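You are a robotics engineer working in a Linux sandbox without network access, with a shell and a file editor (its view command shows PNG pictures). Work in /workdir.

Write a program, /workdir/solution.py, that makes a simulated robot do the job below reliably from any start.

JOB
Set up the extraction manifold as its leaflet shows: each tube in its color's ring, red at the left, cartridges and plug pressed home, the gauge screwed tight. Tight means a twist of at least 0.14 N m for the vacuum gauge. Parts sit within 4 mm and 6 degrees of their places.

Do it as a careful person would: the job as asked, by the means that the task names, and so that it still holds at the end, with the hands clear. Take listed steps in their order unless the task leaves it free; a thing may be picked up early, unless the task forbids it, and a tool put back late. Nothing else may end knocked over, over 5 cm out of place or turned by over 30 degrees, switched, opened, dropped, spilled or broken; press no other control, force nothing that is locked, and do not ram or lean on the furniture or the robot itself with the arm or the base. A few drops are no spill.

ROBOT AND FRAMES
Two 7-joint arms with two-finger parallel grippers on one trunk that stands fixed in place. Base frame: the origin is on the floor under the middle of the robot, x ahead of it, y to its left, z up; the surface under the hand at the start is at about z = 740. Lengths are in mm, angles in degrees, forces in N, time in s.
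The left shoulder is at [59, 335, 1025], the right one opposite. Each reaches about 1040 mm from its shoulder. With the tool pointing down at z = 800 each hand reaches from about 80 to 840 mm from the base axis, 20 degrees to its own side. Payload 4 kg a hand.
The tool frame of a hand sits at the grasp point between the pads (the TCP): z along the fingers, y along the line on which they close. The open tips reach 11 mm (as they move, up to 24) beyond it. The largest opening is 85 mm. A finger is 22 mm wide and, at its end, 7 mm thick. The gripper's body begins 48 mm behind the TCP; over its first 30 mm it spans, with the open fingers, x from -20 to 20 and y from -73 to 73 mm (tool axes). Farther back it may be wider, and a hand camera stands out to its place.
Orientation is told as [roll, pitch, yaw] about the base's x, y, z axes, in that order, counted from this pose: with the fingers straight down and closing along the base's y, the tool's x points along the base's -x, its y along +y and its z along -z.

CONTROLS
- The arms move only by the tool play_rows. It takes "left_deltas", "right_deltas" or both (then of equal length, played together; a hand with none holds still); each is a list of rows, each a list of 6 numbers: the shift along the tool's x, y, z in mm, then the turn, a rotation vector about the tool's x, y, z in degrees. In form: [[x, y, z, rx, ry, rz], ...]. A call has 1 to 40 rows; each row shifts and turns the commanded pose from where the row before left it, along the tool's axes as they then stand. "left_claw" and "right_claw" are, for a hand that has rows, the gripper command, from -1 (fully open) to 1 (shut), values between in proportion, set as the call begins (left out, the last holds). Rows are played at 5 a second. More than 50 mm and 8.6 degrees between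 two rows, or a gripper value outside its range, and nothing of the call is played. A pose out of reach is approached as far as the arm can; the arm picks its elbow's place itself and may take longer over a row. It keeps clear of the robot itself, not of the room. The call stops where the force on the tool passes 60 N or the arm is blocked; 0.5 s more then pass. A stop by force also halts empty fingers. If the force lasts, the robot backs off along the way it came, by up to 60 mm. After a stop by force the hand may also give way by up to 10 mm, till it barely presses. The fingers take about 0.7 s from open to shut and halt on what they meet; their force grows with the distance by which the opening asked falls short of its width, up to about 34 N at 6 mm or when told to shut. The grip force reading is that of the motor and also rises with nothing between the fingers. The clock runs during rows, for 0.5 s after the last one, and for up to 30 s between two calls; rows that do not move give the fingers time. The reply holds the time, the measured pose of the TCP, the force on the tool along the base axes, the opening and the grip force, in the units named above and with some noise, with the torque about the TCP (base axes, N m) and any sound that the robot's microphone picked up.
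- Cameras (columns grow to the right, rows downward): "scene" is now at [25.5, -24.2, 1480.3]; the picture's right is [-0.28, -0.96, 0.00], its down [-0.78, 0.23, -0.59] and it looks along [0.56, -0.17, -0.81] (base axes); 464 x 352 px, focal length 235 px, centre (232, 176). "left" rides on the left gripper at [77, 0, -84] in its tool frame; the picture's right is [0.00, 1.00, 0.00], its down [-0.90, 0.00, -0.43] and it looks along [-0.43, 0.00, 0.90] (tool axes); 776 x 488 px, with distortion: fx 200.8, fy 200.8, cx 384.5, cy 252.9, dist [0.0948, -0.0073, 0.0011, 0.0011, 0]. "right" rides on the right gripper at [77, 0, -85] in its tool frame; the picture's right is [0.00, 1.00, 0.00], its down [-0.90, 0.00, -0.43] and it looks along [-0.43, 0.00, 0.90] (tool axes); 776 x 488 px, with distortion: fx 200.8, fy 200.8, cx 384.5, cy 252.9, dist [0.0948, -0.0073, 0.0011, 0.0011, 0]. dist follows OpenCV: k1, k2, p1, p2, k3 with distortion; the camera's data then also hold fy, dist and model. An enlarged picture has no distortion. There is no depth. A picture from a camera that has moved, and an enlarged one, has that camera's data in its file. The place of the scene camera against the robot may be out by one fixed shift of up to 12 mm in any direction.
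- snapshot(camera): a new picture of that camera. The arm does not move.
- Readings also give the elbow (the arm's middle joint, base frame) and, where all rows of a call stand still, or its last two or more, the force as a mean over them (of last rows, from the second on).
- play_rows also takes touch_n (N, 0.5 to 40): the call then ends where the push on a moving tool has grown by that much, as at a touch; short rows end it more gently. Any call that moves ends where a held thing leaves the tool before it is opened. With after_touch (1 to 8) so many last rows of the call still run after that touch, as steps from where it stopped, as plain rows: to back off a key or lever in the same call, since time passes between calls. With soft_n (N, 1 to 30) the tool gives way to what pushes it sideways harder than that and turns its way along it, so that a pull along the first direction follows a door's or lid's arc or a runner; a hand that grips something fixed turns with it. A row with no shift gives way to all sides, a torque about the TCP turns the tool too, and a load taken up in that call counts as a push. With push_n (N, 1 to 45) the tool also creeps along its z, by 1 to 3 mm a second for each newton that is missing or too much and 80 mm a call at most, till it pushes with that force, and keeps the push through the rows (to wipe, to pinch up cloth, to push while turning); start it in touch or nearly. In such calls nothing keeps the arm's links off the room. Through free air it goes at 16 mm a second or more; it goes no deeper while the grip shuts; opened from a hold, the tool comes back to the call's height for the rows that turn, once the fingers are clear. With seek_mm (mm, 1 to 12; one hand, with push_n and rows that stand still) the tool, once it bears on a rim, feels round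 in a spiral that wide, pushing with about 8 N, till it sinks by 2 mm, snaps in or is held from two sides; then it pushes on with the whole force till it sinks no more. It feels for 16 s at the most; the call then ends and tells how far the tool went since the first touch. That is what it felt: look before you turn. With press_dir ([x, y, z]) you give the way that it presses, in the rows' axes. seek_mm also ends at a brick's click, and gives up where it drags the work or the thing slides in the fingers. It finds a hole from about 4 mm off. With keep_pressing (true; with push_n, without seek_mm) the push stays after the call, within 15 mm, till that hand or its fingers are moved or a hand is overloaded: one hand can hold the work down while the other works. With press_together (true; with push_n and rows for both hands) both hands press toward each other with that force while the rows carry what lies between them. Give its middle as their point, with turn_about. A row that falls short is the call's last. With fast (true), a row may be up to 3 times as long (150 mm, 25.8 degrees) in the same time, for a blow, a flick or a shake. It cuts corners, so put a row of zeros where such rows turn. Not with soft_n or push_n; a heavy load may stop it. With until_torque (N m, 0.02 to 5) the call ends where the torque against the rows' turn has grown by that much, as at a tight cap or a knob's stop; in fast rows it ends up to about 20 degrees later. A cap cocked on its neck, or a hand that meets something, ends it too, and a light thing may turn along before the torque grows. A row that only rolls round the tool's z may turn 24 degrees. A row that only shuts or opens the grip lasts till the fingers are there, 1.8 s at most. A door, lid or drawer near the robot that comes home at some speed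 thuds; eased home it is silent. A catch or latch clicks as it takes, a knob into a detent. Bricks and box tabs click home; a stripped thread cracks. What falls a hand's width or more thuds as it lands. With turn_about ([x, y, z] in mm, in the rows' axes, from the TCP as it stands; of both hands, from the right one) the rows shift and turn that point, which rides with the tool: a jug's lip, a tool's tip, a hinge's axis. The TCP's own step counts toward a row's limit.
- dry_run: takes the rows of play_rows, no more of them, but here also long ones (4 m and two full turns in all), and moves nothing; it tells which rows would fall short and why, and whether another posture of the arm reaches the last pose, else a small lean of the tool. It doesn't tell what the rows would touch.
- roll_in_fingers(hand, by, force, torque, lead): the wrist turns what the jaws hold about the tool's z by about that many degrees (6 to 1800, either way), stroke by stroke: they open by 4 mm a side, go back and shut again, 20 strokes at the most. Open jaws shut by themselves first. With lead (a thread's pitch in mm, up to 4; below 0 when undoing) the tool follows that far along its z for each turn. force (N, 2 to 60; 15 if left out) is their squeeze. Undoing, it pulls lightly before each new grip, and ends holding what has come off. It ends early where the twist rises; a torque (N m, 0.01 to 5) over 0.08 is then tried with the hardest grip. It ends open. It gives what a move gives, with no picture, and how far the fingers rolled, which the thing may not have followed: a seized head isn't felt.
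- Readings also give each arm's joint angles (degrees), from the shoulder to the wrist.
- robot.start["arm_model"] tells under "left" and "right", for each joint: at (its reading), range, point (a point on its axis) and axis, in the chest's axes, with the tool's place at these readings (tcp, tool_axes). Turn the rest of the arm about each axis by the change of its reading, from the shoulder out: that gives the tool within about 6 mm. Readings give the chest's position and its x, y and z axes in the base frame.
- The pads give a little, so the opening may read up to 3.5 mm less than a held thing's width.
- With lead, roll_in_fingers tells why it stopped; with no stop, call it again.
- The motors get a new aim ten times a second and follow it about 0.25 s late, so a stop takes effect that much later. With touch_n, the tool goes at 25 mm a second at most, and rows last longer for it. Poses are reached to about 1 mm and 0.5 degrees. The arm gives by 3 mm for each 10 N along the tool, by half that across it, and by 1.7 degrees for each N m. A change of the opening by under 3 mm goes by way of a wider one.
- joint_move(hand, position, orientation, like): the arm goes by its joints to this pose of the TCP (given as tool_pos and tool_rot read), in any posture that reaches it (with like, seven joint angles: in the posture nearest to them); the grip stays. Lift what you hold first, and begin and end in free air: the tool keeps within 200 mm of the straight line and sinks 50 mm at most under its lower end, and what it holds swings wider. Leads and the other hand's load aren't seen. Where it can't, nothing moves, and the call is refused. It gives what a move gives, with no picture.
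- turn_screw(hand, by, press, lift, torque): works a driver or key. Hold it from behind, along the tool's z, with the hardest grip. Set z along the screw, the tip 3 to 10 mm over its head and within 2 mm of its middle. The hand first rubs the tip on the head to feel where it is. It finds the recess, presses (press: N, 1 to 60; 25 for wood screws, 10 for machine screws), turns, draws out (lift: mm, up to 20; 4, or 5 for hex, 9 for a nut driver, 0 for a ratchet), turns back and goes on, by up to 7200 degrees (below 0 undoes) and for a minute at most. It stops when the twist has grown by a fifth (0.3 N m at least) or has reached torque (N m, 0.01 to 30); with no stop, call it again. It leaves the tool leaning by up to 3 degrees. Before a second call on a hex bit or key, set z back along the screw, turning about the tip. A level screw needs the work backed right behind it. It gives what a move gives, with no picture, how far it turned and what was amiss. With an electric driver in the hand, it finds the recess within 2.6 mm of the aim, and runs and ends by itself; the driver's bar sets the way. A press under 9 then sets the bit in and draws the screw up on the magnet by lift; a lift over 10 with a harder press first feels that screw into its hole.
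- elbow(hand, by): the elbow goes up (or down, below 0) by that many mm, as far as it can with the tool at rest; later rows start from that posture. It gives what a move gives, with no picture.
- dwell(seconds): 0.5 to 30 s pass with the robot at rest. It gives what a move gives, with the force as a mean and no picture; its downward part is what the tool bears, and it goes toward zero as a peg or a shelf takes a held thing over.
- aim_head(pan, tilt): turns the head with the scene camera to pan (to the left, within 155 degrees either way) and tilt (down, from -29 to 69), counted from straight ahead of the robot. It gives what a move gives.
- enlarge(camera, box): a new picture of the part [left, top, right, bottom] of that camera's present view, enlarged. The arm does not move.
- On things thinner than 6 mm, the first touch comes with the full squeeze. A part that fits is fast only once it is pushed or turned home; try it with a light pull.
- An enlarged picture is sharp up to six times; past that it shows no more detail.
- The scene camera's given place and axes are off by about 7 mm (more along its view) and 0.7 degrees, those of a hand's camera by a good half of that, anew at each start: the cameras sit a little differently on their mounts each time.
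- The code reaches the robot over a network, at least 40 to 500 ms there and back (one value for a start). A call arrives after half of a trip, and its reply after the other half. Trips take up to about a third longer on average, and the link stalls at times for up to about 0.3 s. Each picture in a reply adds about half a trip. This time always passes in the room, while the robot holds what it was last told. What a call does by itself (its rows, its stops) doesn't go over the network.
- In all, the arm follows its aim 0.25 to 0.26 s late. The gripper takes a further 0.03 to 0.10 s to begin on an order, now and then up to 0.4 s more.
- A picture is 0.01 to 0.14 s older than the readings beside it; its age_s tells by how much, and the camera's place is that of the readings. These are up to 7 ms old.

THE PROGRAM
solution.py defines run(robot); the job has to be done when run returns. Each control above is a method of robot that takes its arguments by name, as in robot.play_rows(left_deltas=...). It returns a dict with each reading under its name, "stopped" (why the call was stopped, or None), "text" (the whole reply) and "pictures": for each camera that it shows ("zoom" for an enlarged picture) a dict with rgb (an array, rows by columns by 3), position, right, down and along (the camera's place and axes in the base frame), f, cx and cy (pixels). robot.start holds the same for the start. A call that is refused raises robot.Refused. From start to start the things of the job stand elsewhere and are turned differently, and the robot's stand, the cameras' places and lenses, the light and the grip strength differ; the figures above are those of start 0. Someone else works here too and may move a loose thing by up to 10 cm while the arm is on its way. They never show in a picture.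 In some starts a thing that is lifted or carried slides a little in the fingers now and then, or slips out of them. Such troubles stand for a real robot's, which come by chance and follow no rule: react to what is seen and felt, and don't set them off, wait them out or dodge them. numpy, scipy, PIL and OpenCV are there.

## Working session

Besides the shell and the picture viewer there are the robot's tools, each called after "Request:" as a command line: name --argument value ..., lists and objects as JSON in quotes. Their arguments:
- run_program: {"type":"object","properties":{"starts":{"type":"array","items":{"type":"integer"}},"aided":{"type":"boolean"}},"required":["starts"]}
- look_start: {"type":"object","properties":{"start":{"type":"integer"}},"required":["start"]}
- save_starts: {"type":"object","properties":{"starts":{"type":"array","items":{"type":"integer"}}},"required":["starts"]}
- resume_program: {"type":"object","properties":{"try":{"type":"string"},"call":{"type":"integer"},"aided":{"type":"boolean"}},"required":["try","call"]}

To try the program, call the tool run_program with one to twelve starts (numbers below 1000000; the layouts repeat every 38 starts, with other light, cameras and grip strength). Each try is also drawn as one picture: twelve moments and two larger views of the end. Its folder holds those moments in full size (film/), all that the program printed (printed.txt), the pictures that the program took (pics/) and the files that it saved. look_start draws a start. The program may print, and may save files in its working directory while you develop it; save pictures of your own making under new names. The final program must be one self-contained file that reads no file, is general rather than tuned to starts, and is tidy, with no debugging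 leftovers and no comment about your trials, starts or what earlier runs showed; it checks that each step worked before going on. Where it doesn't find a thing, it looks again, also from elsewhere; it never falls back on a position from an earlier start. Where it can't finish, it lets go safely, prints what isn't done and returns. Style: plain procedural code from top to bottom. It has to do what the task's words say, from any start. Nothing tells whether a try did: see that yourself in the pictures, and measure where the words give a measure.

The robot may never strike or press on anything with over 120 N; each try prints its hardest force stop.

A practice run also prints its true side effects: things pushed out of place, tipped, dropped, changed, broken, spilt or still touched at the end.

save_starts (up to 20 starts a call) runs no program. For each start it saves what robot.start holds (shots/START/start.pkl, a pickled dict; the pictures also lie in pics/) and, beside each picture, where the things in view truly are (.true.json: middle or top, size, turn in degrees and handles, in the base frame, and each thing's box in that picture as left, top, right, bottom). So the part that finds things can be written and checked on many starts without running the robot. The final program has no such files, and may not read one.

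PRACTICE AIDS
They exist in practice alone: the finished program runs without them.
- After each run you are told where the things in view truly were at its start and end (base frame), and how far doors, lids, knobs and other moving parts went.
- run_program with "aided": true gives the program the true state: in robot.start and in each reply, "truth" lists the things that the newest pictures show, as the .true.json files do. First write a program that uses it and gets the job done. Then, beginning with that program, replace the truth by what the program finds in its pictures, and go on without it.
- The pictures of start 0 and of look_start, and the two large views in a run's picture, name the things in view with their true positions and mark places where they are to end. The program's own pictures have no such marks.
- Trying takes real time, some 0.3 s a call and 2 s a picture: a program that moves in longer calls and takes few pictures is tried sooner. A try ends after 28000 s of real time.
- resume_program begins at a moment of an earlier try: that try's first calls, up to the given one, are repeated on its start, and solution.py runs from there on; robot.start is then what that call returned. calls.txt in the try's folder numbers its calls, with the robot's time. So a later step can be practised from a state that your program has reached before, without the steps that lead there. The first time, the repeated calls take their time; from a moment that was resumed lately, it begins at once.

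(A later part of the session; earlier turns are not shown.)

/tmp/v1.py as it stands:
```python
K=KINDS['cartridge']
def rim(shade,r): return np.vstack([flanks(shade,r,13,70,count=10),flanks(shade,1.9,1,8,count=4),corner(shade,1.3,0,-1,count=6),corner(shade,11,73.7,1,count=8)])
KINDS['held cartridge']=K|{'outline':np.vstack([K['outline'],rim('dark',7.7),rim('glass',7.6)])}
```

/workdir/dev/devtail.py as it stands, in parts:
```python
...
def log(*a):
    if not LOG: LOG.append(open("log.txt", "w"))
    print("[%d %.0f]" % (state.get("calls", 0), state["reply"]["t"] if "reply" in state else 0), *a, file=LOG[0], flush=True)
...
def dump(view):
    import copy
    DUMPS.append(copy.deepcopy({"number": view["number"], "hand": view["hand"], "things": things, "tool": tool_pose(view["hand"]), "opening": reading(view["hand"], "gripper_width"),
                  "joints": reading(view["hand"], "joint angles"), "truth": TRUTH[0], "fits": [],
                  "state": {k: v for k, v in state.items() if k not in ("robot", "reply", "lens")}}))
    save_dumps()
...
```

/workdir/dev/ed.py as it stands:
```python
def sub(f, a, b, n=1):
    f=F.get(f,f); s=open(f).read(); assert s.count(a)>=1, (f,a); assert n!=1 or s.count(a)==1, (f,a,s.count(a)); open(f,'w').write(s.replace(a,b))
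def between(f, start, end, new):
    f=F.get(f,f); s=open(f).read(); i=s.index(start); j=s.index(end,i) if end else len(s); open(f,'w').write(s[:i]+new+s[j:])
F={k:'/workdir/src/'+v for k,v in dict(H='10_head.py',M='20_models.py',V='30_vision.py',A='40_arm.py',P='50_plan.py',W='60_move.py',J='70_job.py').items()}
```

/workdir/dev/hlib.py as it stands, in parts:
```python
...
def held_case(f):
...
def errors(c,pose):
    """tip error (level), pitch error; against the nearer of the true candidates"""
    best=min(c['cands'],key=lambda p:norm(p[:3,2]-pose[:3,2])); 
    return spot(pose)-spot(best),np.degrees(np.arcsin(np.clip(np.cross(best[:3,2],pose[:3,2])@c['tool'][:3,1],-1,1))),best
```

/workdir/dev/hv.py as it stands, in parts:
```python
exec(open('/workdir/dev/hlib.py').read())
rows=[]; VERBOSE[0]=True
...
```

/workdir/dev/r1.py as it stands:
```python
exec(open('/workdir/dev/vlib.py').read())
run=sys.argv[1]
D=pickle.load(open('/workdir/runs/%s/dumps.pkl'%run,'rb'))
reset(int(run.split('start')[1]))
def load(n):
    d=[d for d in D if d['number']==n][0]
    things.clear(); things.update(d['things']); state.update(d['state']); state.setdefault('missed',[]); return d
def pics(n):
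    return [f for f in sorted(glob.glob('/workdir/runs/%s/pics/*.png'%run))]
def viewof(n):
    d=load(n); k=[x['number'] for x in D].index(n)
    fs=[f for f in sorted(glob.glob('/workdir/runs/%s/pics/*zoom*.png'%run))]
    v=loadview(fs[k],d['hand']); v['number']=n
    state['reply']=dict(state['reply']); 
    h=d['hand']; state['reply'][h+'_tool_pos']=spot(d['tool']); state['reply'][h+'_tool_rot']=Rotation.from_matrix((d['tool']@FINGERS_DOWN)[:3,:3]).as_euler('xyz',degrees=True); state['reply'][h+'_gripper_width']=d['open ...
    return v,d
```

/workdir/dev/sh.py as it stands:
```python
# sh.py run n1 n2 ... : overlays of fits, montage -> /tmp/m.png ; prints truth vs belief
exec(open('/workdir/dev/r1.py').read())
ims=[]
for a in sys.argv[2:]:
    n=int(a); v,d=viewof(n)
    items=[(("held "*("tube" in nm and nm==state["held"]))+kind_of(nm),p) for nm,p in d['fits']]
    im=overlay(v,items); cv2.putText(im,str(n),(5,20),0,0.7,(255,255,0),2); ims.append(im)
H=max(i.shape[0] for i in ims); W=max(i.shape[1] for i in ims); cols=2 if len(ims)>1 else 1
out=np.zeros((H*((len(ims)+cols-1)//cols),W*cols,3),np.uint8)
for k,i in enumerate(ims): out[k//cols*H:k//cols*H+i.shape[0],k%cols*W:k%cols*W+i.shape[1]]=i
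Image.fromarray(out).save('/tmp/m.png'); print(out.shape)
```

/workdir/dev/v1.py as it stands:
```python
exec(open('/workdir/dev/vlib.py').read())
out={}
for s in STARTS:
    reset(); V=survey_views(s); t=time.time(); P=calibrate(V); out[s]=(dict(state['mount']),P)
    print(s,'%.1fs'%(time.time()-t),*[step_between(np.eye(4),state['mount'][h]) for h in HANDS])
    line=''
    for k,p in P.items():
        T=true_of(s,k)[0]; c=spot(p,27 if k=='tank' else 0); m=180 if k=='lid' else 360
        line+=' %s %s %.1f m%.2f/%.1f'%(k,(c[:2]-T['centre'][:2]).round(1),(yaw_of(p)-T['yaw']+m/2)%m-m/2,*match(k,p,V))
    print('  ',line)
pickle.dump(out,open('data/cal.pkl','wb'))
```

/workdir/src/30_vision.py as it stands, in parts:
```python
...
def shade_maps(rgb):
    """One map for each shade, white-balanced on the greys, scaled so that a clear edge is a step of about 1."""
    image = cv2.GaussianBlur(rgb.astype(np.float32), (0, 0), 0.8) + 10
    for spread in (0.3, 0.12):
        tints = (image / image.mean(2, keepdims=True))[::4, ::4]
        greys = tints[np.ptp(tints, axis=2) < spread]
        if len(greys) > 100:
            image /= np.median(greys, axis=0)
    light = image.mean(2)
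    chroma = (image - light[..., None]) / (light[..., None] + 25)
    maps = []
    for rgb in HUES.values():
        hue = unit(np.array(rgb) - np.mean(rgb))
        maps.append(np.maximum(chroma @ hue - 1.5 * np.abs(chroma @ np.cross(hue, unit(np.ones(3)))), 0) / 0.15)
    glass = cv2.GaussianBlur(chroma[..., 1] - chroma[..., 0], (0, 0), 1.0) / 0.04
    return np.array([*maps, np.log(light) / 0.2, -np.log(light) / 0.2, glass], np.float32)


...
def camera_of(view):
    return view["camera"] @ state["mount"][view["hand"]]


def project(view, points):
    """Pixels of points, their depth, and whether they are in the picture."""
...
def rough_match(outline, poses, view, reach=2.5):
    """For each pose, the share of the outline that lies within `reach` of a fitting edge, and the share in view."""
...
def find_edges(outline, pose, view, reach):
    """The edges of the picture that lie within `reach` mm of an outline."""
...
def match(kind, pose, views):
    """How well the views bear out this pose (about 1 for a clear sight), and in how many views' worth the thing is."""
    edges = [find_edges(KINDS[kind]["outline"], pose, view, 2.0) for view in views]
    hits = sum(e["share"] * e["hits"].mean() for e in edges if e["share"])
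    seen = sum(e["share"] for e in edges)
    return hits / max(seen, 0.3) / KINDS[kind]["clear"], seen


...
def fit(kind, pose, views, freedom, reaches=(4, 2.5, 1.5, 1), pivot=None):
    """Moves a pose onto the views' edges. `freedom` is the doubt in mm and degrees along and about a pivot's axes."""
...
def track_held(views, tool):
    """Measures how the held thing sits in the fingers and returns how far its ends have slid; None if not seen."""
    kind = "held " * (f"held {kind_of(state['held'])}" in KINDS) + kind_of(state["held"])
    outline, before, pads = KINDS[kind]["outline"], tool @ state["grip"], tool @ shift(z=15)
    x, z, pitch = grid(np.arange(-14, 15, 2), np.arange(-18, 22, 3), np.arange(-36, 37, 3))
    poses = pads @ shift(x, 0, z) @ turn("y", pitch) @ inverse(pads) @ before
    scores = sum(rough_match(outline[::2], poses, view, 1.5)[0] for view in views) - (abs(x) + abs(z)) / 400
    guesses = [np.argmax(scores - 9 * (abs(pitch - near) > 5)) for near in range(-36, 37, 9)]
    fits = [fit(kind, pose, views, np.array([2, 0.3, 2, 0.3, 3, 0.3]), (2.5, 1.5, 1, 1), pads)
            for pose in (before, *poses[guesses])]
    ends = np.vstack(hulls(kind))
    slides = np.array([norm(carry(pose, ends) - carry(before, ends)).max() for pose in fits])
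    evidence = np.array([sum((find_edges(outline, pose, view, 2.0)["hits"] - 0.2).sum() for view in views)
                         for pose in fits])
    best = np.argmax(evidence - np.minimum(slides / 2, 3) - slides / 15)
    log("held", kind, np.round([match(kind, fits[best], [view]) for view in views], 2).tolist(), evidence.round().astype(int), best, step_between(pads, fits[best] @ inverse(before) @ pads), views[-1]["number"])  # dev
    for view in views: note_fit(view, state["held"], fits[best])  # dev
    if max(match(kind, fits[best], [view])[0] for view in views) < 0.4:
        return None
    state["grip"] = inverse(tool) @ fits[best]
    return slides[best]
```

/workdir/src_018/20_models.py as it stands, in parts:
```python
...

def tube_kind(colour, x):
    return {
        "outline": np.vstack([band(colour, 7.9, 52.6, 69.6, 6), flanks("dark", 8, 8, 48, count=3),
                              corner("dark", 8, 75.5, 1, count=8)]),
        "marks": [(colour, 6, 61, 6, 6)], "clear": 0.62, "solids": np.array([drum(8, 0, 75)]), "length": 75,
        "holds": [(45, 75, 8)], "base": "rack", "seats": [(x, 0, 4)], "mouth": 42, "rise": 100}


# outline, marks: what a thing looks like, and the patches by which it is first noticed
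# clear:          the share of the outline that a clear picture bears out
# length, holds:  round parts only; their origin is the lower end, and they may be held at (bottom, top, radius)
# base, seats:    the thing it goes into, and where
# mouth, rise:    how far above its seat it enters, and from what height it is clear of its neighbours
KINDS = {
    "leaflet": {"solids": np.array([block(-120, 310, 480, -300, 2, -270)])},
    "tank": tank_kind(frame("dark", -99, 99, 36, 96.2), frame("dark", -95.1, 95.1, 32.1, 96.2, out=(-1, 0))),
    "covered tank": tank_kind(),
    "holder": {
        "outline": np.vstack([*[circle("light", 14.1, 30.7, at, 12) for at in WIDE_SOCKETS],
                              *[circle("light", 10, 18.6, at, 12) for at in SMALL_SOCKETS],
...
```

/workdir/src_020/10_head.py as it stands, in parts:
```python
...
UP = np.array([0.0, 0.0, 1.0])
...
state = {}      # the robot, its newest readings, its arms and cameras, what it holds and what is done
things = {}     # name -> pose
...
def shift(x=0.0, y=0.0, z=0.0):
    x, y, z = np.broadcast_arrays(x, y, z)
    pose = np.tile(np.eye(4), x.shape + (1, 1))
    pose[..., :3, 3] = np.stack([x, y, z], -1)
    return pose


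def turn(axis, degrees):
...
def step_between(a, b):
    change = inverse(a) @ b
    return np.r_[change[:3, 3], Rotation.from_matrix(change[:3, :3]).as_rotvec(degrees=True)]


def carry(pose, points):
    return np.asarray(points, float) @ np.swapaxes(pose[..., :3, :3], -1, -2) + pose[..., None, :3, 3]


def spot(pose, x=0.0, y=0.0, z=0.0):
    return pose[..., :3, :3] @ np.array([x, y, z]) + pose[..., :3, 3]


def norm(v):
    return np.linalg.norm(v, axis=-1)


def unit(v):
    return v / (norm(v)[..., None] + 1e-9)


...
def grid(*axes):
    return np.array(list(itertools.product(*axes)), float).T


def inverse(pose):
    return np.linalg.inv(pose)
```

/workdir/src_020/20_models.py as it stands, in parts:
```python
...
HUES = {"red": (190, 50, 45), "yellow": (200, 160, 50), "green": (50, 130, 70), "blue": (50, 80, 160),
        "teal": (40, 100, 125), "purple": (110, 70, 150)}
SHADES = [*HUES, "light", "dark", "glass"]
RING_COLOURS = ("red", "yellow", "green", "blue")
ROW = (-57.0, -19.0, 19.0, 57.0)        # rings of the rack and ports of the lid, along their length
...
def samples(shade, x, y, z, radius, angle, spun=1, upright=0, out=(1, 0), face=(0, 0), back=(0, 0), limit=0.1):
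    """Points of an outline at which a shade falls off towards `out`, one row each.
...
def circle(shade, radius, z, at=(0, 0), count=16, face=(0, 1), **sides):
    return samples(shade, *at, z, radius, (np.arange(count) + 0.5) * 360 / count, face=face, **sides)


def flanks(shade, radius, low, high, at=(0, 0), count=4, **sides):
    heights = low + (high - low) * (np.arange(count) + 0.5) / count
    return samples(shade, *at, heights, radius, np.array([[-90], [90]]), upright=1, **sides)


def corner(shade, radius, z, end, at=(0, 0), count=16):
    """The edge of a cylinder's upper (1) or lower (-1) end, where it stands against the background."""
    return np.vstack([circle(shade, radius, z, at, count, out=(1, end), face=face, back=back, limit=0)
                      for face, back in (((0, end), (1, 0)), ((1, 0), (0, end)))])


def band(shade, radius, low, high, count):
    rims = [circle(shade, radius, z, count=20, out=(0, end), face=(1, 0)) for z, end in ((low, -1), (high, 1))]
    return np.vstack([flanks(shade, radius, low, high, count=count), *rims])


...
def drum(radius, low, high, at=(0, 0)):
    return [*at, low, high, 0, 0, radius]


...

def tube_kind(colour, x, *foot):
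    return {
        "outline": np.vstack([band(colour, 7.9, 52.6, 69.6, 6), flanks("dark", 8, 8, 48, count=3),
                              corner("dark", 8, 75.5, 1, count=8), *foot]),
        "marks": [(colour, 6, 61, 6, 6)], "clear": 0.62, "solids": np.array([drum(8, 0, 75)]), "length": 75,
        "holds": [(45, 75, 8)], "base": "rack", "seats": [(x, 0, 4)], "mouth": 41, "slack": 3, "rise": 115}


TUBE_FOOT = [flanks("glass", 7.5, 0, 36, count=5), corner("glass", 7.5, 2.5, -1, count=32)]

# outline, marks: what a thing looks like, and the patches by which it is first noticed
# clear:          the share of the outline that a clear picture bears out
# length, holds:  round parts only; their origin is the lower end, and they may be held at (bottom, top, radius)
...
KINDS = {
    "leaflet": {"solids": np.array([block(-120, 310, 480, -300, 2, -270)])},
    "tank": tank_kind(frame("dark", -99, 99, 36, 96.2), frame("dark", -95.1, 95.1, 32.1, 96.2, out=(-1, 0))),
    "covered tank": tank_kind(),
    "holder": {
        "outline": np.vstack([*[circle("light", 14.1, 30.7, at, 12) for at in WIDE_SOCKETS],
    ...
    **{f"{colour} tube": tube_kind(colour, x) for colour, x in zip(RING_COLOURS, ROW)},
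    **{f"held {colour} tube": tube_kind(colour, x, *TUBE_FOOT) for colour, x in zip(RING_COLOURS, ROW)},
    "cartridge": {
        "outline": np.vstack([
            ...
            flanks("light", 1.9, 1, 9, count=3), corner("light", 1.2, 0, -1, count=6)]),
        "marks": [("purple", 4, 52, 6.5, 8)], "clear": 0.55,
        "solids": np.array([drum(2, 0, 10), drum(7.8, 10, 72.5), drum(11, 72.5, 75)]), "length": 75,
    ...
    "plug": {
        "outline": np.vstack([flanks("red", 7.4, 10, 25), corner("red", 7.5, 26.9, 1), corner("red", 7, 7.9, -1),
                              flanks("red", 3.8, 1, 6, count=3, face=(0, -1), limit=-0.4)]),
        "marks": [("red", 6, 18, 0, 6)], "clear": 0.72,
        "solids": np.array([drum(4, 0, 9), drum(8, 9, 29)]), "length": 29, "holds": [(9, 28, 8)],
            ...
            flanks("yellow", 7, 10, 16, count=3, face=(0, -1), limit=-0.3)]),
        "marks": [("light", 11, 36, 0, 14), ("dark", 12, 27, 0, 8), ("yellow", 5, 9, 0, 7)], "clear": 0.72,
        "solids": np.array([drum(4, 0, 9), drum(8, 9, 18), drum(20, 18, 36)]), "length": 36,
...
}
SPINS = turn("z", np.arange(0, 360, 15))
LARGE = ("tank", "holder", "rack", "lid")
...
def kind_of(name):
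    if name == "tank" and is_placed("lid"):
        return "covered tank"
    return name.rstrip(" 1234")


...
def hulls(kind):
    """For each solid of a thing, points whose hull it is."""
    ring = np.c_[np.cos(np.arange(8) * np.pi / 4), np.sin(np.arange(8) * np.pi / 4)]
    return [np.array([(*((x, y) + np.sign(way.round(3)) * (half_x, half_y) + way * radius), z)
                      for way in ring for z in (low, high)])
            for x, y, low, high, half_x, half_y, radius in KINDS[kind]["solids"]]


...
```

View /tmp/m.png

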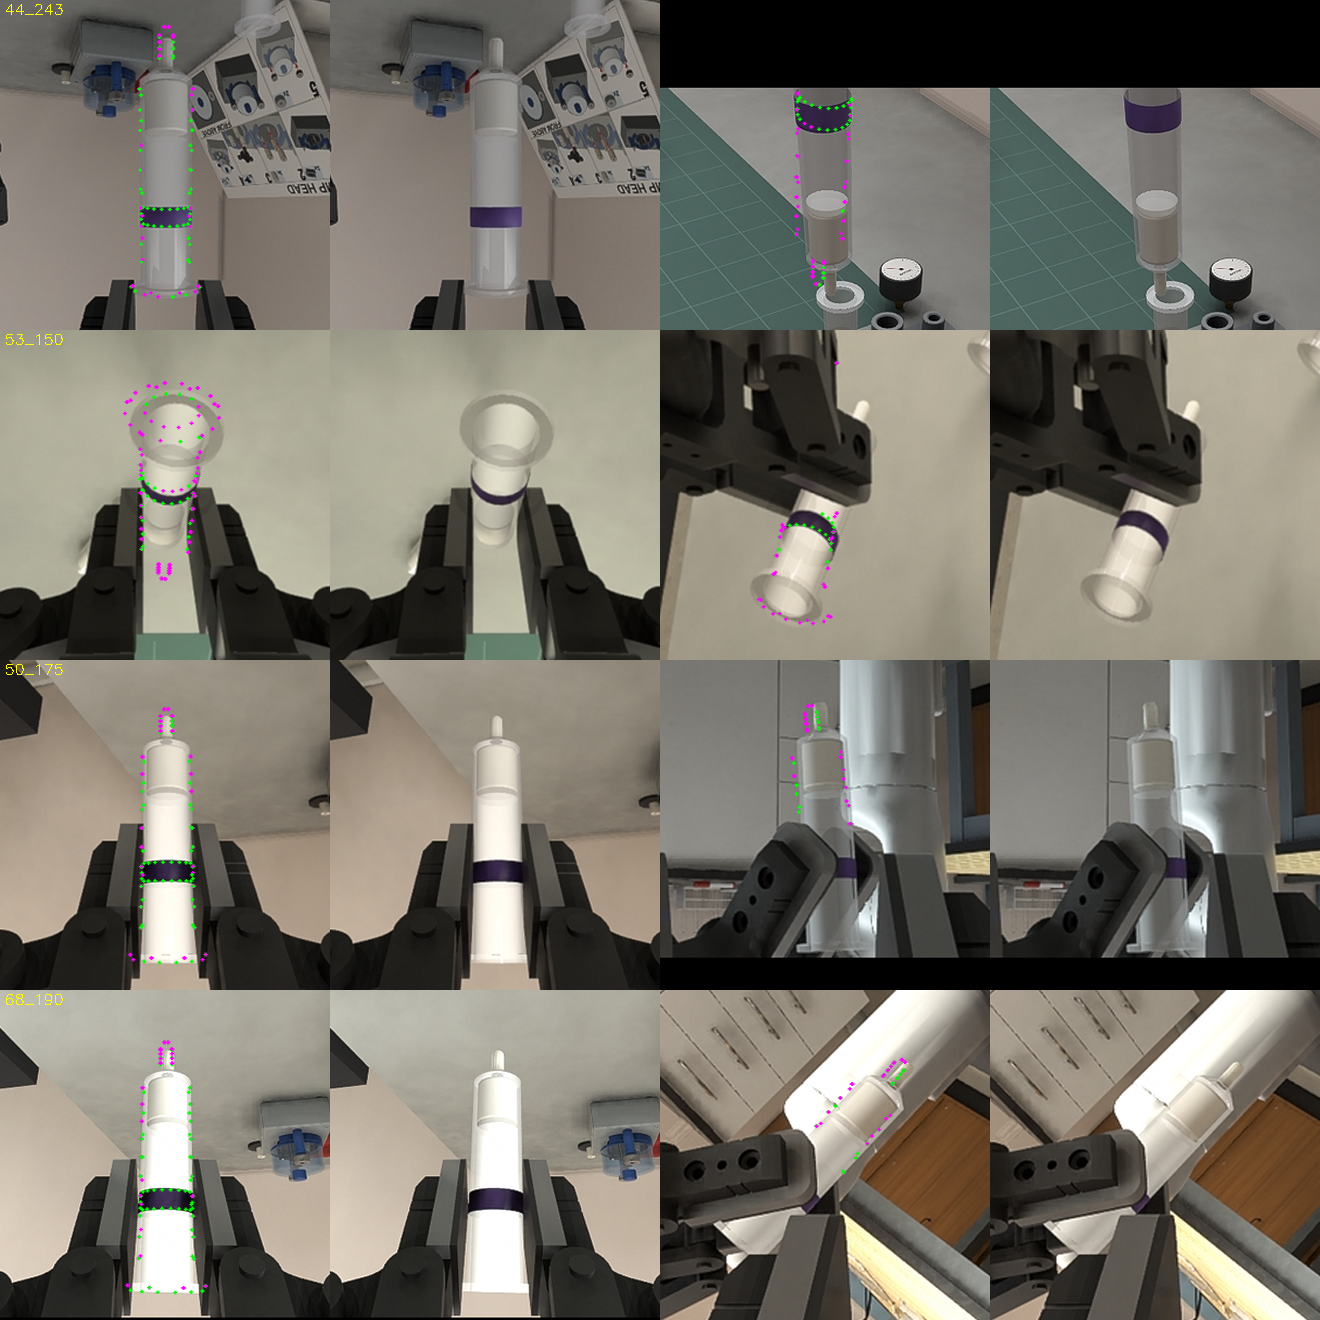

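```bash
cd /workdir; export OMP_NUM_THREADS=1 OPENBLAS_NUM_THREADS=1; cat > /tmp/b.py <<'E'
exec(open('/workdir/dev/hlib.py').read()); exec(open('/tmp/v1.py').read())
zs=np.arange(-6,81,0.25); rs=np.arange(-14,14.1,0.25)
out={0:[],1:[]}
for f in sorted(glob.glob('/workdir/data/held/*_cartridge.pkl')):
    c=held_case(f); track_held(c['V'],c['tool']); pose=c['tool']@state['grip']; e,et,best=errors(c,pose)
    if norm(e)>1.8 or abs(et)>1.6: continue
    for i,v in enumerate(c['V']):
        eye=spot(inverse(pose)@camera_of(v)); sight=unit(eye-(0,0,30))
        if abs(sight[2])>0.6: continue
        side=unit(np.cross(UP,sight)); P=carry(pose,(zs[:,None,None]*UP+rs[None,:,None]*side).reshape(-1,3))
        px,_,ins=project(v,P); px=px.astype(np.float32).reshape(len(zs),len(rs),2)
        ok=ins.reshape(len(zs),-1)&(cv2.remap(v['hidden'],px[...,0],px[...,1],cv2.INTER_NEAREST)==0)
        m=[cv2.remap(v['maps'][SHADES.index(s)],px[...,0],px[...,1],cv2.INTER_LINEAR) for s in ('light','glass')]
        out[i].append((m,ok))
pickle.dump(out,open('/tmp/canon.pkl','wb'))
E
python /tmp/b.py; cat > /tmp/c.py <<'E'
import pickle,numpy as np,cv2
from PIL import Image
out=pickle.load(open('/tmp/canon.pkl','rb')); zs=np.arange(-6,81,0.25); rs=np.arange(-14,14.1,0.25)
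cols=[]
for i in (0,1):
    print(len(out[i]))
    for ch,g in ((0,3),(1,2)):
        for mode in ('signed','abs','axial'):
            S=0;N=0
            for m,ok in out[i]:
                a=m[ch]
                d=(np.roll(a,2,1)-np.roll(a,-2,1))*np.sign(rs) if mode!='axial' else np.roll(a,2,0)-np.roll(a,-2,0)
                d=np.tanh(d*g); d=np.abs(d) if mode=='abs' else d
                S=S+d*ok; N=N+ok
            A=S/np.maximum(N,1); A=(A+A[:,::-1])/2
            im=np.stack([A.clip(0),np.abs(A)*0.4,(-A).clip(0)],-1)*255
            im=cv2.resize(im.astype(np.uint8)[::-1],None,fx=1.1,fy=2.2); cols.append(im)
            if mode!='axial' and ch==0:
                for z0,z1 in ((1,8),(13,24),(30,46)):
                    pr=A[(zs>z0)&(zs<z1)].mean(0)[56:]; print(i,mode,z0,' '.join('%.1f:%.2f'%(r,p) for r,p in zip(rs[56::2],pr[::2]) if (r<4 if z0==1 else 4.5<r<10)))
Image.fromarray(np.hstack(cols)).save('/tmp/m.png')
E
python /tmp/c.py
```

```text
51
0 signed 1 0.0:0.00 0.5:-0.18 1.0:-0.29 1.5:-0.22 2.0:-0.05 2.5:0.15 3.0:0.25 3.5:0.16
0 signed 13 5.0:-0.03 5.5:-0.04 6.0:-0.11 6.5:-0.00 7.0:0.26 7.5:0.34 8.0:0.33 8.5:0.26 9.0:0.14 9.5:0.02
0 signed 30 5.0:0.16 5.5:0.18 6.0:0.24 6.5:0.32 7.0:0.38 7.5:0.38 8.0:0.34 8.5:0.18 9.0:-0.11 9.5:-0.22
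0 abs 1 0.0:0.00 0.5:0.61 1.0:0.63 1.5:0.82 2.0:0.85 2.5:0.77 3.0:0.48 3.5:0.34
0 abs 13 5.0:0.44 5.5:0.51 6.0:0.66 6.5:0.74 7.0:0.68 7.5:0.75 8.0:0.80 8.5:0.57 9.0:0.35 9.5:0.28
0 abs 30 5.0:0.50 5.5:0.57 6.0:0.64 6.5:0.70 7.0:0.74 7.5:0.80 8.0:0.82 8.5:0.65 9.0:0.51 9.5:0.48
53
1 signed 1 0.0:0.00 0.5:0.19 1.0:0.26 1.5:0.17 2.0:0.16 2.5:0.14 3.0:0.12 3.5:0.09
1 signed 13 5.0:0.38 5.5:0.34 6.0:0.16 6.5:0.20 7.0:0.22 7.5:-0.14 8.0:-0.30 8.5:-0.15 9.0:0.03 9.5:0.03
1 signed 30 5.0:0.51 5.5:0.58 6.0:0.52 6.5:0.41 7.0:0.22 7.5:-0.10 8.0:-0.25 8.5:-0.17 9.0:-0.00 9.5:0.03
1 abs 1 0.0:0.00 0.5:0.50 1.0:0.62 1.5:0.71 2.0:0.70 2.5:0.58 3.0:0.27 3.5:0.19
1 abs 13 5.0:0.48 5.5:0.56 6.0:0.59 6.5:0.65 7.0:0.57 7.5:0.62 8.0:0.71 8.5:0.41 9.0:0.20 9.5:0.17
1 abs 30 5.0:0.59 5.5:0.66 6.0:0.62 6.5:0.57 7.0:0.56 7.5:0.68 8.0:0.67 8.5:0.41 9.0:0.19 9.5:0.15
```

View /tmp/m.png

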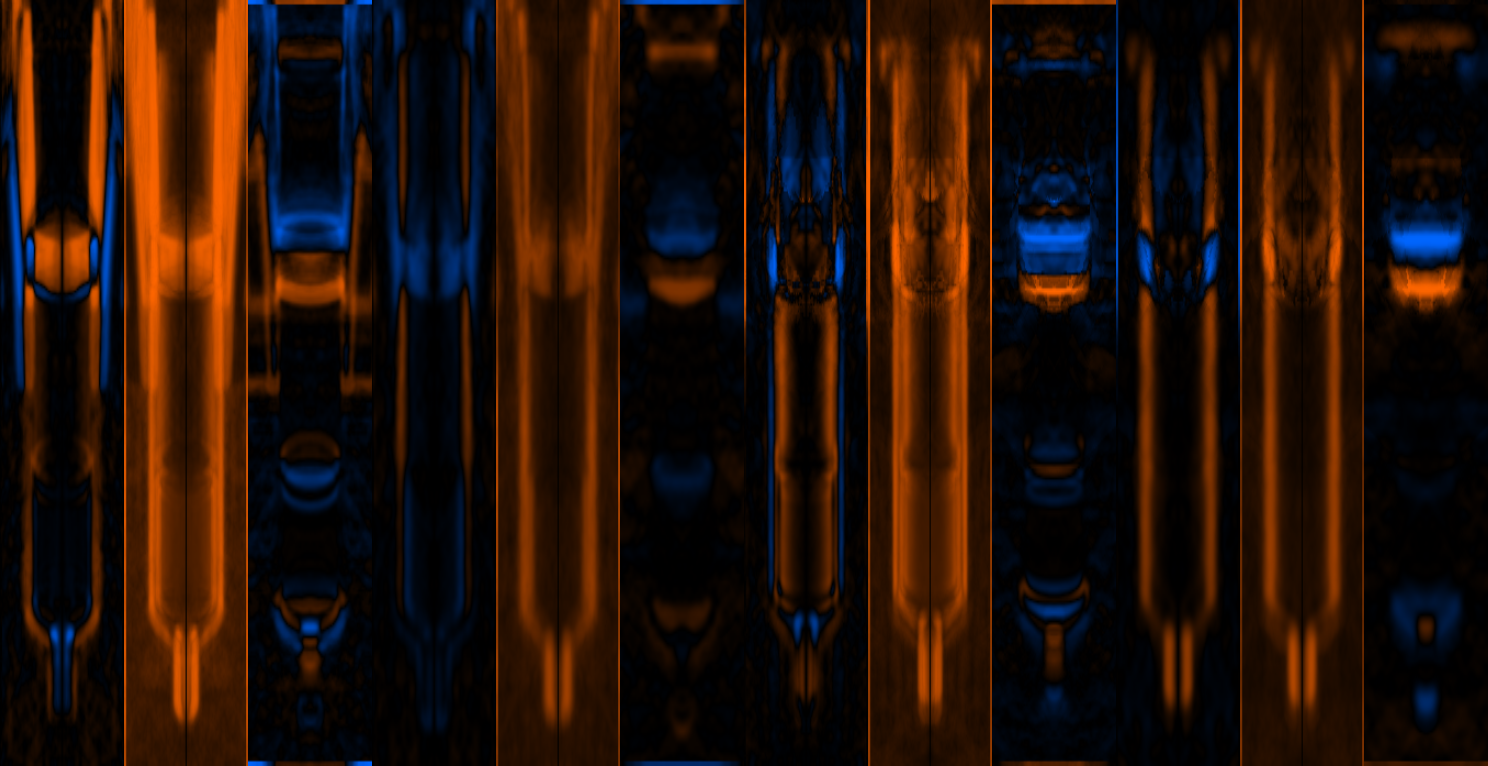

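```bash
cd /workdir; export OMP_NUM_THREADS=1 OPENBLAS_NUM_THREADS=1; cat > dev/hx.py <<'E'
# hx.py kind variants.py : several variants of track_held on cached cases
exec(open('/workdir/dev/hlib.py').read())
import copy
def cases(kind):
    out=[]
    for f in sorted(glob.glob('/workdir/data/held/*_%s.pkl'%kind)):
        c=held_case(f); c['name']=f.split('/')[-1][4:].rsplit('_',1)[0]; out.append(c)
    return out
def score(C,label,show=4):
    R=[]; t=time.time()
    for c in C:
        things.clear(); things.update(c['things']); state.update(c['state'])
        s=track_held(c['V'],c['tool']); e,et,_=errors(c,c['tool']@state['grip']); R.append((c['name'],norm(e[:2]),e[2],et,s is None))
    A=np.array([r[1:] for r in R],float); T=np.hypot(A[:,0],A[:,2]/3)
    print('%-28s tip %.2f z %.2f/%.2f pitch %.2f med %.2f >2.5: %d none %d %.0fs |'%(label,np.sqrt((A[:,0]**2).mean()),np.median(A[:,1]),A[:,1].std(),np.sqrt((A[:,2]**2).mean()),np.median(T),(T>2.5).sum(),A[:,3].sum(),time.time()-t),' '.join('%s:%.1f/%.0f'%(R[k][0],R[k][1],R[k][3]) for k in np.argsort(-T)[:show]),flush=True)
exec(open(sys.argv[1]).read())
E
cat > /tmp/x1.py <<'E'
C=cases('cartridge'); K=KINDS['cartridge']; SHADES.append('busy')
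def add_busy(g,gt,blur):
    for c in C:
        for v in c['V']:
            m=v['maps'][:9]; L,G=m[6],m[8]
            e=sum((cv2.Sobel(a,cv2.CV_32F,i,1-i)/8*k)**2 for a,k in ((L,g),(G,gt)) for i in (0,1))
            v['maps']=np.concatenate([m,cv2.GaussianBlur(np.tanh(np.sqrt(e)),(0,0),blur)[None]])
def rim(shade,r,t): return np.vstack([flanks(shade,r,13,70,count=12),flanks(shade,t,1,8,count=4),corner(shade,t-.6,1.9-t,-1,count=6)])
band_=band("purple", 7.5, 49.4, 54.4, 3)
flange=np.vstack([corner("light", 11, 74.7, 1),circle("light", 11, 74.7, limit=0.5), circle("light", 6.4, 74.7, count=12, out=(-1, 0), limit=0.5)])
part=int(sys.argv[2])
for g,gt in ((12,0),(12,6)) if part else ((24,0),(24,10)):
    add_busy(g,gt,0.8)
    KINDS['held cartridge']=K|{'outline':np.vstack([band_,flange,rim('busy',8.5,2.7)])}; score(C,'busy %d %d'%(g,gt))
    KINDS['held cartridge']=K|{'outline':np.vstack([band_,flange,rim('busy',8.5,2.7),corner('busy',11.6,74,1),rim('glass',7.4,1.9)])}; score(C,'busy+glass %d %d'%(g,gt))
    KINDS['held cartridge']=K|{'outline':np.vstack([K['outline'],rim('busy',8.5,2.7),corner('busy',11.6,74,1),rim('glass',7.4,1.9)])}; score(C,'busy+glass+light %d %d'%(g,gt))
E
(python dev/hx.py /tmp/x1.py 0 > /tmp/o1 2>&1 &  python dev/hx.py /tmp/x1.py 1 > /tmp/o2 2>&1; wait); cat /tmp/o1 /tmp/o2
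```

```text
busy 24 0                    tip 1.01 z -0.58/1.69 pitch 1.62 med 0.69 >2.5: 3 none 0 23s | 53_150:1.4/-12 50_265:3.1/3 68_212:2.5/-0 68_190:2.3/-0
busy+glass 24 0              tip 1.17 z -0.42/1.61 pitch 1.90 med 0.70 >2.5: 2 none 0 34s | 53_150:3.9/-13 38_242:4.7/6 45_171:2.4/2 68_190:1.9/-3
busy+glass+light 24 0        tip 0.87 z -0.56/1.97 pitch 1.99 med 0.71 >2.5: 1 none 0 38s | 53_150:2.7/-14 41_254:1.8/-1 44_219:1.7/2 68_190:0.8/4
busy 24 10                   tip 1.10 z -0.66/1.71 pitch 1.95 med 0.77 >2.5: 2 none 0 22s | 50_265:4.4/6 53_150:1.3/-12 22_250:2.4/2 48_199:2.2/2
busy+glass 24 10             tip 0.95 z -0.52/1.93 pitch 1.96 med 0.70 >2.5: 1 none 0 32s | 53_150:2.4/-14 44_219:2.1/2 44_243:1.9/3 68_190:1.8/3
busy+glass+light 24 10       tip 1.19 z -0.53/1.97 pitch 2.11 med 0.72 >2.5: 3 none 0 39s | 44_243:6.1/7 53_150:2.8/-14 48_199:3.6/1 41_254:1.9/-1bash:  4716 Killed                     python dev/hx.py /tmp/x1.py 1 > /tmp/o2 2>&1
```

```bash
cd /workdir; export OMP_NUM_THREADS=1 OPENBLAS_NUM_THREADS=1; cat > /tmp/th.py <<'E'
PAR={'free':np.array([2, 0.3, 2, 0.3, 3, 0.3]),'cap':3,'w':1.0}
def track_held(views, tool):
    kind = "held " * (f"held {kind_of(state['held'])}" in KINDS) + kind_of(state["held"])
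    outline, before, pads = KINDS[kind]["outline"], tool @ state["grip"], tool @ shift(z=15)
    x, z, pitch = grid(np.arange(-14, 15, 2), np.arange(-18, 22, 3), np.arange(-36, 37, 3))
    poses = pads @ shift(x, 0, z) @ turn("y", pitch) @ inverse(pads) @ before
    scores = sum(rough_match(outline[::2], poses, view, 1.5)[0] for view in views) - (abs(x) + abs(z)) / 400
    guesses = [np.argmax(scores - 9 * (abs(pitch - near) > 5)) for near in range(-36, 37, 9)]
    fits = [fit(kind, pose, views, PAR['free'], (2.5, 1.5, 1, 1), pads) for pose in (before, *poses[guesses])]
    ends = np.vstack(hulls(kind))
    slides = np.array([norm(carry(pose, ends) - carry(before, ends)).max() for pose in fits])
    evidence = np.array([sum(w*(find_edges(outline, pose, view, 2.0)["hits"] - 0.2).sum() for view,w in zip(views,(PAR['w'],1))) for pose in fits])
    best = np.argmax(evidence - np.minimum(slides / 6, 1)*PAR['cap'] - slides / 15)
    log(evidence.round(),slides.round())
    if max(match(kind, fits[best], [view])[0] for view in views) < 0.4: return None
    state["grip"] = inverse(tool) @ fits[best]
    return slides[best]
E
sed -n '1,/^flange/p' /tmp/x1.py > /tmp/x0.py; cat /tmp/x0.py /tmp/th.py - > /tmp/x2.py <<'E'
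add_busy(20,0,0.8)
KINDS['held cartridge']=K|{'outline':np.vstack([K['outline'],rim('busy',8.5,2.7),corner('busy',11.6,74,1),rim('glass',7.4,1.9)])}
score(C,'base')
PAR['free']=np.array([2, 0.5, 2, 1, 3, 1]); score(C,'loose')
PAR['w']=0.5; score(C,'loose w.5')
PAR['cap']=6; score(C,'loose w.5 cap6')
KINDS['held cartridge']=K|{'outline':np.vstack([band_,flange,flanks("light", 1.9, 1, 9, count=3),flanks('light',6.3,14,70,count=8),rim('busy',8.5,2.7),circle('busy',11.7,74.7,limit=.3),corner('busy',11.6,74,1),rim('glass',7.4,1.9)])}
score(C,'inner light')
KINDS['held cartridge']=K|{'outline':np.vstack([band_,flange,rim('busy',8.5,2.7),circle('busy',11.7,74.7,limit=.3),corner('busy',11.6,74,1),rim('glass',7.4,1.9),flanks('dark',7.9,14,70,count=8),flanks('light',6.5,14,70,count=8)])}
score(C,'inner light outer dark')
E
python dev/hx.py /tmp/x2.py
```

```text
base                         tip 0.87 z -0.36/1.96 pitch 1.93 med 0.71 >2.5: 1 none 0 39s | 53_150:2.8/-14 41_254:1.8/-1 44_219:1.6/1 68_190:1.4/-2
loose                        tip 0.95 z -0.36/1.82 pitch 1.83 med 0.75 >2.5: 1 none 0 38s | 53_150:3.0/-13 68_190:1.9/-3 41_254:1.8/-1 67_222:1.8/-2
loose w.5                    tip 1.01 z -0.36/1.82 pitch 1.84 med 0.73 >2.5: 2 none 0 38s | 53_150:3.0/-13 38_242:3.5/-3 68_190:1.9/-3 41_254:1.8/-1
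loose w.5 cap6               tip 0.93 z -0.35/1.81 pitch 1.77 med 0.73 >2.5: 1 none 0 39s | 53_150:3.0/-13 68_190:1.9/-3 41_254:1.8/-1 44_219:1.6/1
inner light                  tip 0.93 z -0.37/1.04 pitch 0.89 med 0.75 >2.5: 0 none 0 38s | 68_190:2.3/-0 67_232:2.1/1 17_241:2.1/-0 41_254:1.7/-1
inner light outer dark       tip 0.97 z -0.35/1.21 pitch 1.14 med 0.71 >2.5: 2 none 0 40s | 68_190:2.5/4 45_171:2.4/2 44_219:2.0/2 53_150:0.2/-6
```

```bash
cd /workdir; export OMP_NUM_THREADS=1 OPENBLAS_NUM_THREADS=1; cp -r src src_022; python - <<'E'
exec(open('/workdir/dev/ed.py').read())
sub('M','SHADES = [*HUES, "light", "dark", "glass"]','SHADES = [*HUES, "light", "dark", "glass", "busy"]')
between('M','def tube_kind','# outline, marks:','''def tube_kind(colour, x):
    return {
        "outline": np.vstack([band(colour, 7.9, 52.6, 69.6, 6), flanks("dark", 8, 8, 48, count=3),
                              corner("dark", 8, 75.5, 1, count=8)]),
        "in hand": [flanks("glass", 7.5, 0, 36, count=5), corner("glass", 7.5, 2.5, -1, count=32)],
        "marks": [(colour, 6, 61, 6, 6)], "clear": 0.62, "solids": np.array([drum(8, 0, 75)]), "length": 75,
        "holds": [(45, 75, 8)], "base": "rack", "seats": [(x, 0, 4)], "mouth": 41, "slack": 3, "rise": 115}


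def barrel(shade, radius, tip):
    return np.vstack([flanks(shade, radius, 13, 70, count=12), flanks(shade, tip, 1, 8),
                      corner(shade, tip - 0.6, 1.9 - tip, -1, count=6)])


def stem_end(shade, radius):
    return samples(shade, 0, 0, 0, radius, np.arange(-75, 76, 25), out=(1, -1), face=(0, -1), limit=-0.8)


''')
sub('M','# clear:          the share','# in hand:        more of its outline, for when it is held up against any background\n# clear:          the share')
sub('M','''    **{f"held {colour} tube": tube_kind(colour, x, *TUBE_FOOT) for colour, x in zip(RING_COLOURS, ROW)},\n''','')
sub('M','''        "marks": [("purple", 4, 52''','''        "in hand": [barrel("busy", 8.5, 2.7), barrel("glass", 7.4, 1.9), corner("busy", 11.6, 74, 1),
                    circle("busy", 11.7, 74.7, limit=0.3)],
        "marks": [("purple", 4, 52''')
sub('M','''        "marks": [("red", 6, 18''','''        "in hand": [stem_end("red", 3.2)],
        "marks": [("red", 6, 18''')
sub('M','''        "marks": [("light", 11, 36''','''        "in hand": [stem_end("yellow", 3.2)],
        "marks": [("light", 11, 36''')
sub('M','SPINS = turn(','''KINDS |= {f"held {name}": kind | {"outline": np.vstack([kind["outline"], *kind.get("in hand", [])])}
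          for name, kind in KINDS.items() if "base" in kind}
SPINS = turn(''')
sub('V','''    return np.array([*maps, np.log(light) / 0.2, -np.log(light) / 0.2, glass], np.float32)''','''    light = np.log(light) / 0.2
    busy = cv2.GaussianBlur(np.tanh(20 * np.hypot(*np.gradient(light))), (0, 0), 0.8)
    return np.array([*maps, light, -light, glass, busy], np.float32)''')
sub('V','''    kind = "held " * (f"held {kind_of(state['held'])}" in KINDS) + kind_of(state["held"])''','''    kind = "held " + kind_of(state["held"])''')
sub('V','np.array([2, 0.3, 2, 0.3, 3, 0.3])','np.array([2, 0.5, 2, 1, 3, 1])')
between('V','    evidence = np.array([sum(','    log("held"','''    evidence = np.array([sum(weight * (find_edges(outline, pose, view, 2.0)["hits"] - 0.2).sum()
                             for view, weight in zip(views, (0.5, 1))) for pose in fits])
    best = np.argmax(evidence - np.minimum(slides, 6) * len(outline) / 300 - slides / 15)
''')
E
cat > /tmp/x3.py <<'E'
for k in sys.argv[2:]:
    C=cases(k); print(len(KINDS[C[0]['hk']]['outline'])); score(C,k,6); del C
E
python dev/hx.py /tmp/x3.py cartridge plug gauge tube; grep -n '"held "' dev/*.py | cut -c1-150
```

```text
276
cartridge                    tip 0.86 z -0.21/0.99 pitch 0.84 med 0.72 >2.5: 0 none 0 38s | 68_190:1.9/-3 41_254:1.8/-1 44_219:1.7/1 51_207:1.6/-0 48_199:1.5/0 67_222:1.4/-1
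85
plug                         tip 1.24 z 0.79/0.75 pitch 2.12 med 0.92 >2.5: 2 none 0 4s | 45_269:2.3/-6 68_311:2.8/-3 38_265:1.9/-1 68_286:1.8/-0 38_289:1.1/-4 22_273:1.2/-2
147
gauge                        tip 0.83 z -0.14/0.77 pitch 1.88 med 0.95 >2.5: 0 none 0 5s | 17_362:0.9/6 55_388:1.5/2 48_325:1.3/-0 38_317:1.2/1 64_347:1.0/2 64_352:0.5/3
148
tube                         tip 0.87 z -0.56/0.65 pitch 0.77 med 0.68 >2.5: 0 none 0 21s | 17_173:1.7/2 48_85:1.8/-1 38_103:1.6/-2 48_131:1.7/1 8_125:1.6/-0 38_126:1.4/1
dev/hlib.py:11:    c.update(V=V,tool=tool,kind=kind,L=L,before=before,hk="held "*("held "+kind in KINDS)+kind)
dev/sh.py:6:    items=[(("held "*("tube" in nm and nm==state["held"]))+kind_of(nm),p) for nm,p in d['fits']]
```

```bash
cd /workdir; export OMP_NUM_THREADS=1 OPENBLAS_NUM_THREADS=1; sed -i 's/("held "\*("tube" in nm and nm==state\["held"\]))/("held "*(nm==state["held"]))/' dev/sh.py; cat > /tmp/x4.py <<'E'
C=cases('plug'); K=KINDS['plug']
for top,low,lim,sz,sr in ((26.9,7.9,-.4,0,3.2),(26.9,7.9,-.6,0,3.2),(27.7,8.7,-.6,0,3.2),(27.7,8.7,-.6,0.8,3.2),(27.7,8.7,-.6,0.8,2.7),(28,9,-.6,0.5,3.2),(28.3,9.3,-.6,1,3.2),(27.7,9.3,-.6,0.5,3.0)):
    KINDS['held plug']=K|{'outline':np.vstack([flanks("red", 7.4, 10, 25), corner("red", 7.5, top, 1), corner("red", 7, low, -1),
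                              flanks("red", 3.8, 1, 6, count=3, face=(0, -1), limit=lim),samples("red",0,0,sz,sr,np.arange(-75,76,25),out=(1,-1),face=(0,-1),limit=-0.8)])}
    score(C,str((top,low,lim,sz,sr)))
    ev=np.mean([(things.update(c['things']),state.update(c['state']),track_held(c['V'],c['tool']),match('held plug',c['tool']@state['grip'],c['V'])[0])[-1] for c in C]); print('   match %.3f'%ev)
E
python dev/hx.py /tmp/x4.py
```

```text
(26.9, 7.9, -0.4, 0, 3.2)    tip 1.24 z 0.79/0.75 pitch 2.12 med 0.92 >2.5: 2 none 0 4s | 45_269:2.3/-6 68_311:2.8/-3 38_265:1.9/-1 68_286:1.8/-0
   match 1.167
(26.9, 7.9, -0.6, 0, 3.2)    tip 1.17 z 0.74/0.81 pitch 1.60 med 0.93 >2.5: 1 none 0 4s | 68_311:2.8/-3 38_265:1.9/-1 68_286:1.8/-0 45_269:1.4/2
   match 1.167
(27.7, 8.7, -0.6, 0, 3.2)    tip 1.14 z -0.02/0.84 pitch 4.45 med 1.01 >2.5: 1 none 0 4s | 45_269:3.7/-14 68_311:0.4/7 44_302:1.5/5 22_273:0.9/-6
   match 1.145
(27.7, 8.7, -0.6, 0.8, 3.2)  tip 0.84 z 0.14/0.86 pitch 2.56 med 0.84 >2.5: 0 none 0 4s | 64_299:0.6/-7 68_311:0.1/7 48_301:1.3/3 8_281:1.5/0
   match 1.155
(27.7, 8.7, -0.6, 0.8, 2.7)  tip 1.09 z -0.25/0.93 pitch 2.10 med 0.98 >2.5: 1 none 0 4s | 68_311:2.8/-0 45_269:0.0/6 48_301:1.7/1 8_281:1.7/-0
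   match 1.157
(28, 9, -0.6, 0.5, 3.2)      tip 0.90 z -0.38/0.78 pitch 2.51 med 0.95 >2.5: 0 none 0 4s | 45_269:2.5/-1 68_311:0.5/7 22_273:0.8/-5 48_301:1.3/2
   match 1.141
(28.3, 9.3, -0.6, 1, 3.2)    tip 1.03 z -0.36/0.72 pitch 1.91 med 0.75 >2.5: 1 none 0 4s | 68_311:3.1/-2 22_273:0.6/-6 45_269:1.8/0 8_281:1.3/-0
   match 1.168
(27.7, 9.3, -0.6, 0.5, 3.0)  tip 1.10 z -0.28/0.69 pitch 3.43 med 1.00 >2.5: 1 none 0 4s | 45_269:3.7/-9 41_279:0.6/7 68_311:0.4/5 38_265:0.9/4
   match 1.122
```

```bash
cd /workdir; export OMP_NUM_THREADS=1 OPENBLAS_NUM_THREADS=1; python - <<'E'
exec(open('/workdir/dev/ed.py').read())
sub('M','''[flanks("red", 7.4, 10, 25), corner("red", 7.5, 26.9, 1), corner("red", 7, 7.9, -1),
                              flanks("red", 3.8, 1, 6, count=3, face=(0, -1), limit=-0.4)]''','''[flanks("red", 7.4, 11, 26), corner("red", 7.5, 27.9, 1), corner("red", 7, 8.9, -1),
                              flanks("red", 3.8, 2, 7, count=3, face=(0, -1), limit=-0.6)]''')
sub('M','return samples(shade, 0, 0, 0, radius, np.arange(-75, 76, 25), out=(1, -1), face=(0, -1), limit=-0.8)','return samples(shade, 0, 0, z, 3.2, np.arange(-75, 76, 25), out=(1, -1), face=(0, -1), limit=-0.8)')
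sub('M','def stem_end(shade, radius):','def stem_end(shade, z):')
sub('M','stem_end("red", 3.2)','stem_end("red", 1)')
sub('M','stem_end("yellow", 3.2)','stem_end("yellow", 0)')
between('V','    best = np.argmax(evidence','    log("held"','''    oddness = np.array([norm(step_between(before, pose)) for pose in fits])
    best = np.argmax(evidence - np.minimum(oddness / 1.5, 6) - slides / 15)
''')
E
python dev/hx.py /tmp/x3.py cartridge plug gauge tube
```

```text
276
cartridge                    tip 0.85 z -0.26/1.03 pitch 0.80 med 0.71 >2.5: 0 none 0 41s | 68_190:1.9/-3 41_254:1.8/-1 44_219:1.7/1 51_207:1.6/-0 48_199:1.5/0 67_222:1.4/-1
85
plug                         tip 1.04 z -0.29/0.79 pitch 1.45 med 0.96 >2.5: 1 none 0 4s | 68_311:2.8/-2 8_281:1.6/0 45_269:1.4/1 22_273:1.2/-2 51_314:1.1/-1 38_265:0.8/-2
147
gauge                        tip 0.82 z -0.14/0.63 pitch 1.29 med 0.85 >2.5: 0 none 0 6s | 55_388:1.5/2 48_325:1.3/-0 38_317:1.2/1 64_347:1.0/2 64_352:0.5/3 68_336:1.0/1
148
tube                         tip 0.87 z -0.56/0.62 pitch 0.72 med 0.67 >2.5: 0 none 0 24s | 48_85:1.8/-1 38_103:1.6/-2 48_131:1.7/1 8_125:1.6/-0 17_173:1.5/1 38_126:1.4/1
```

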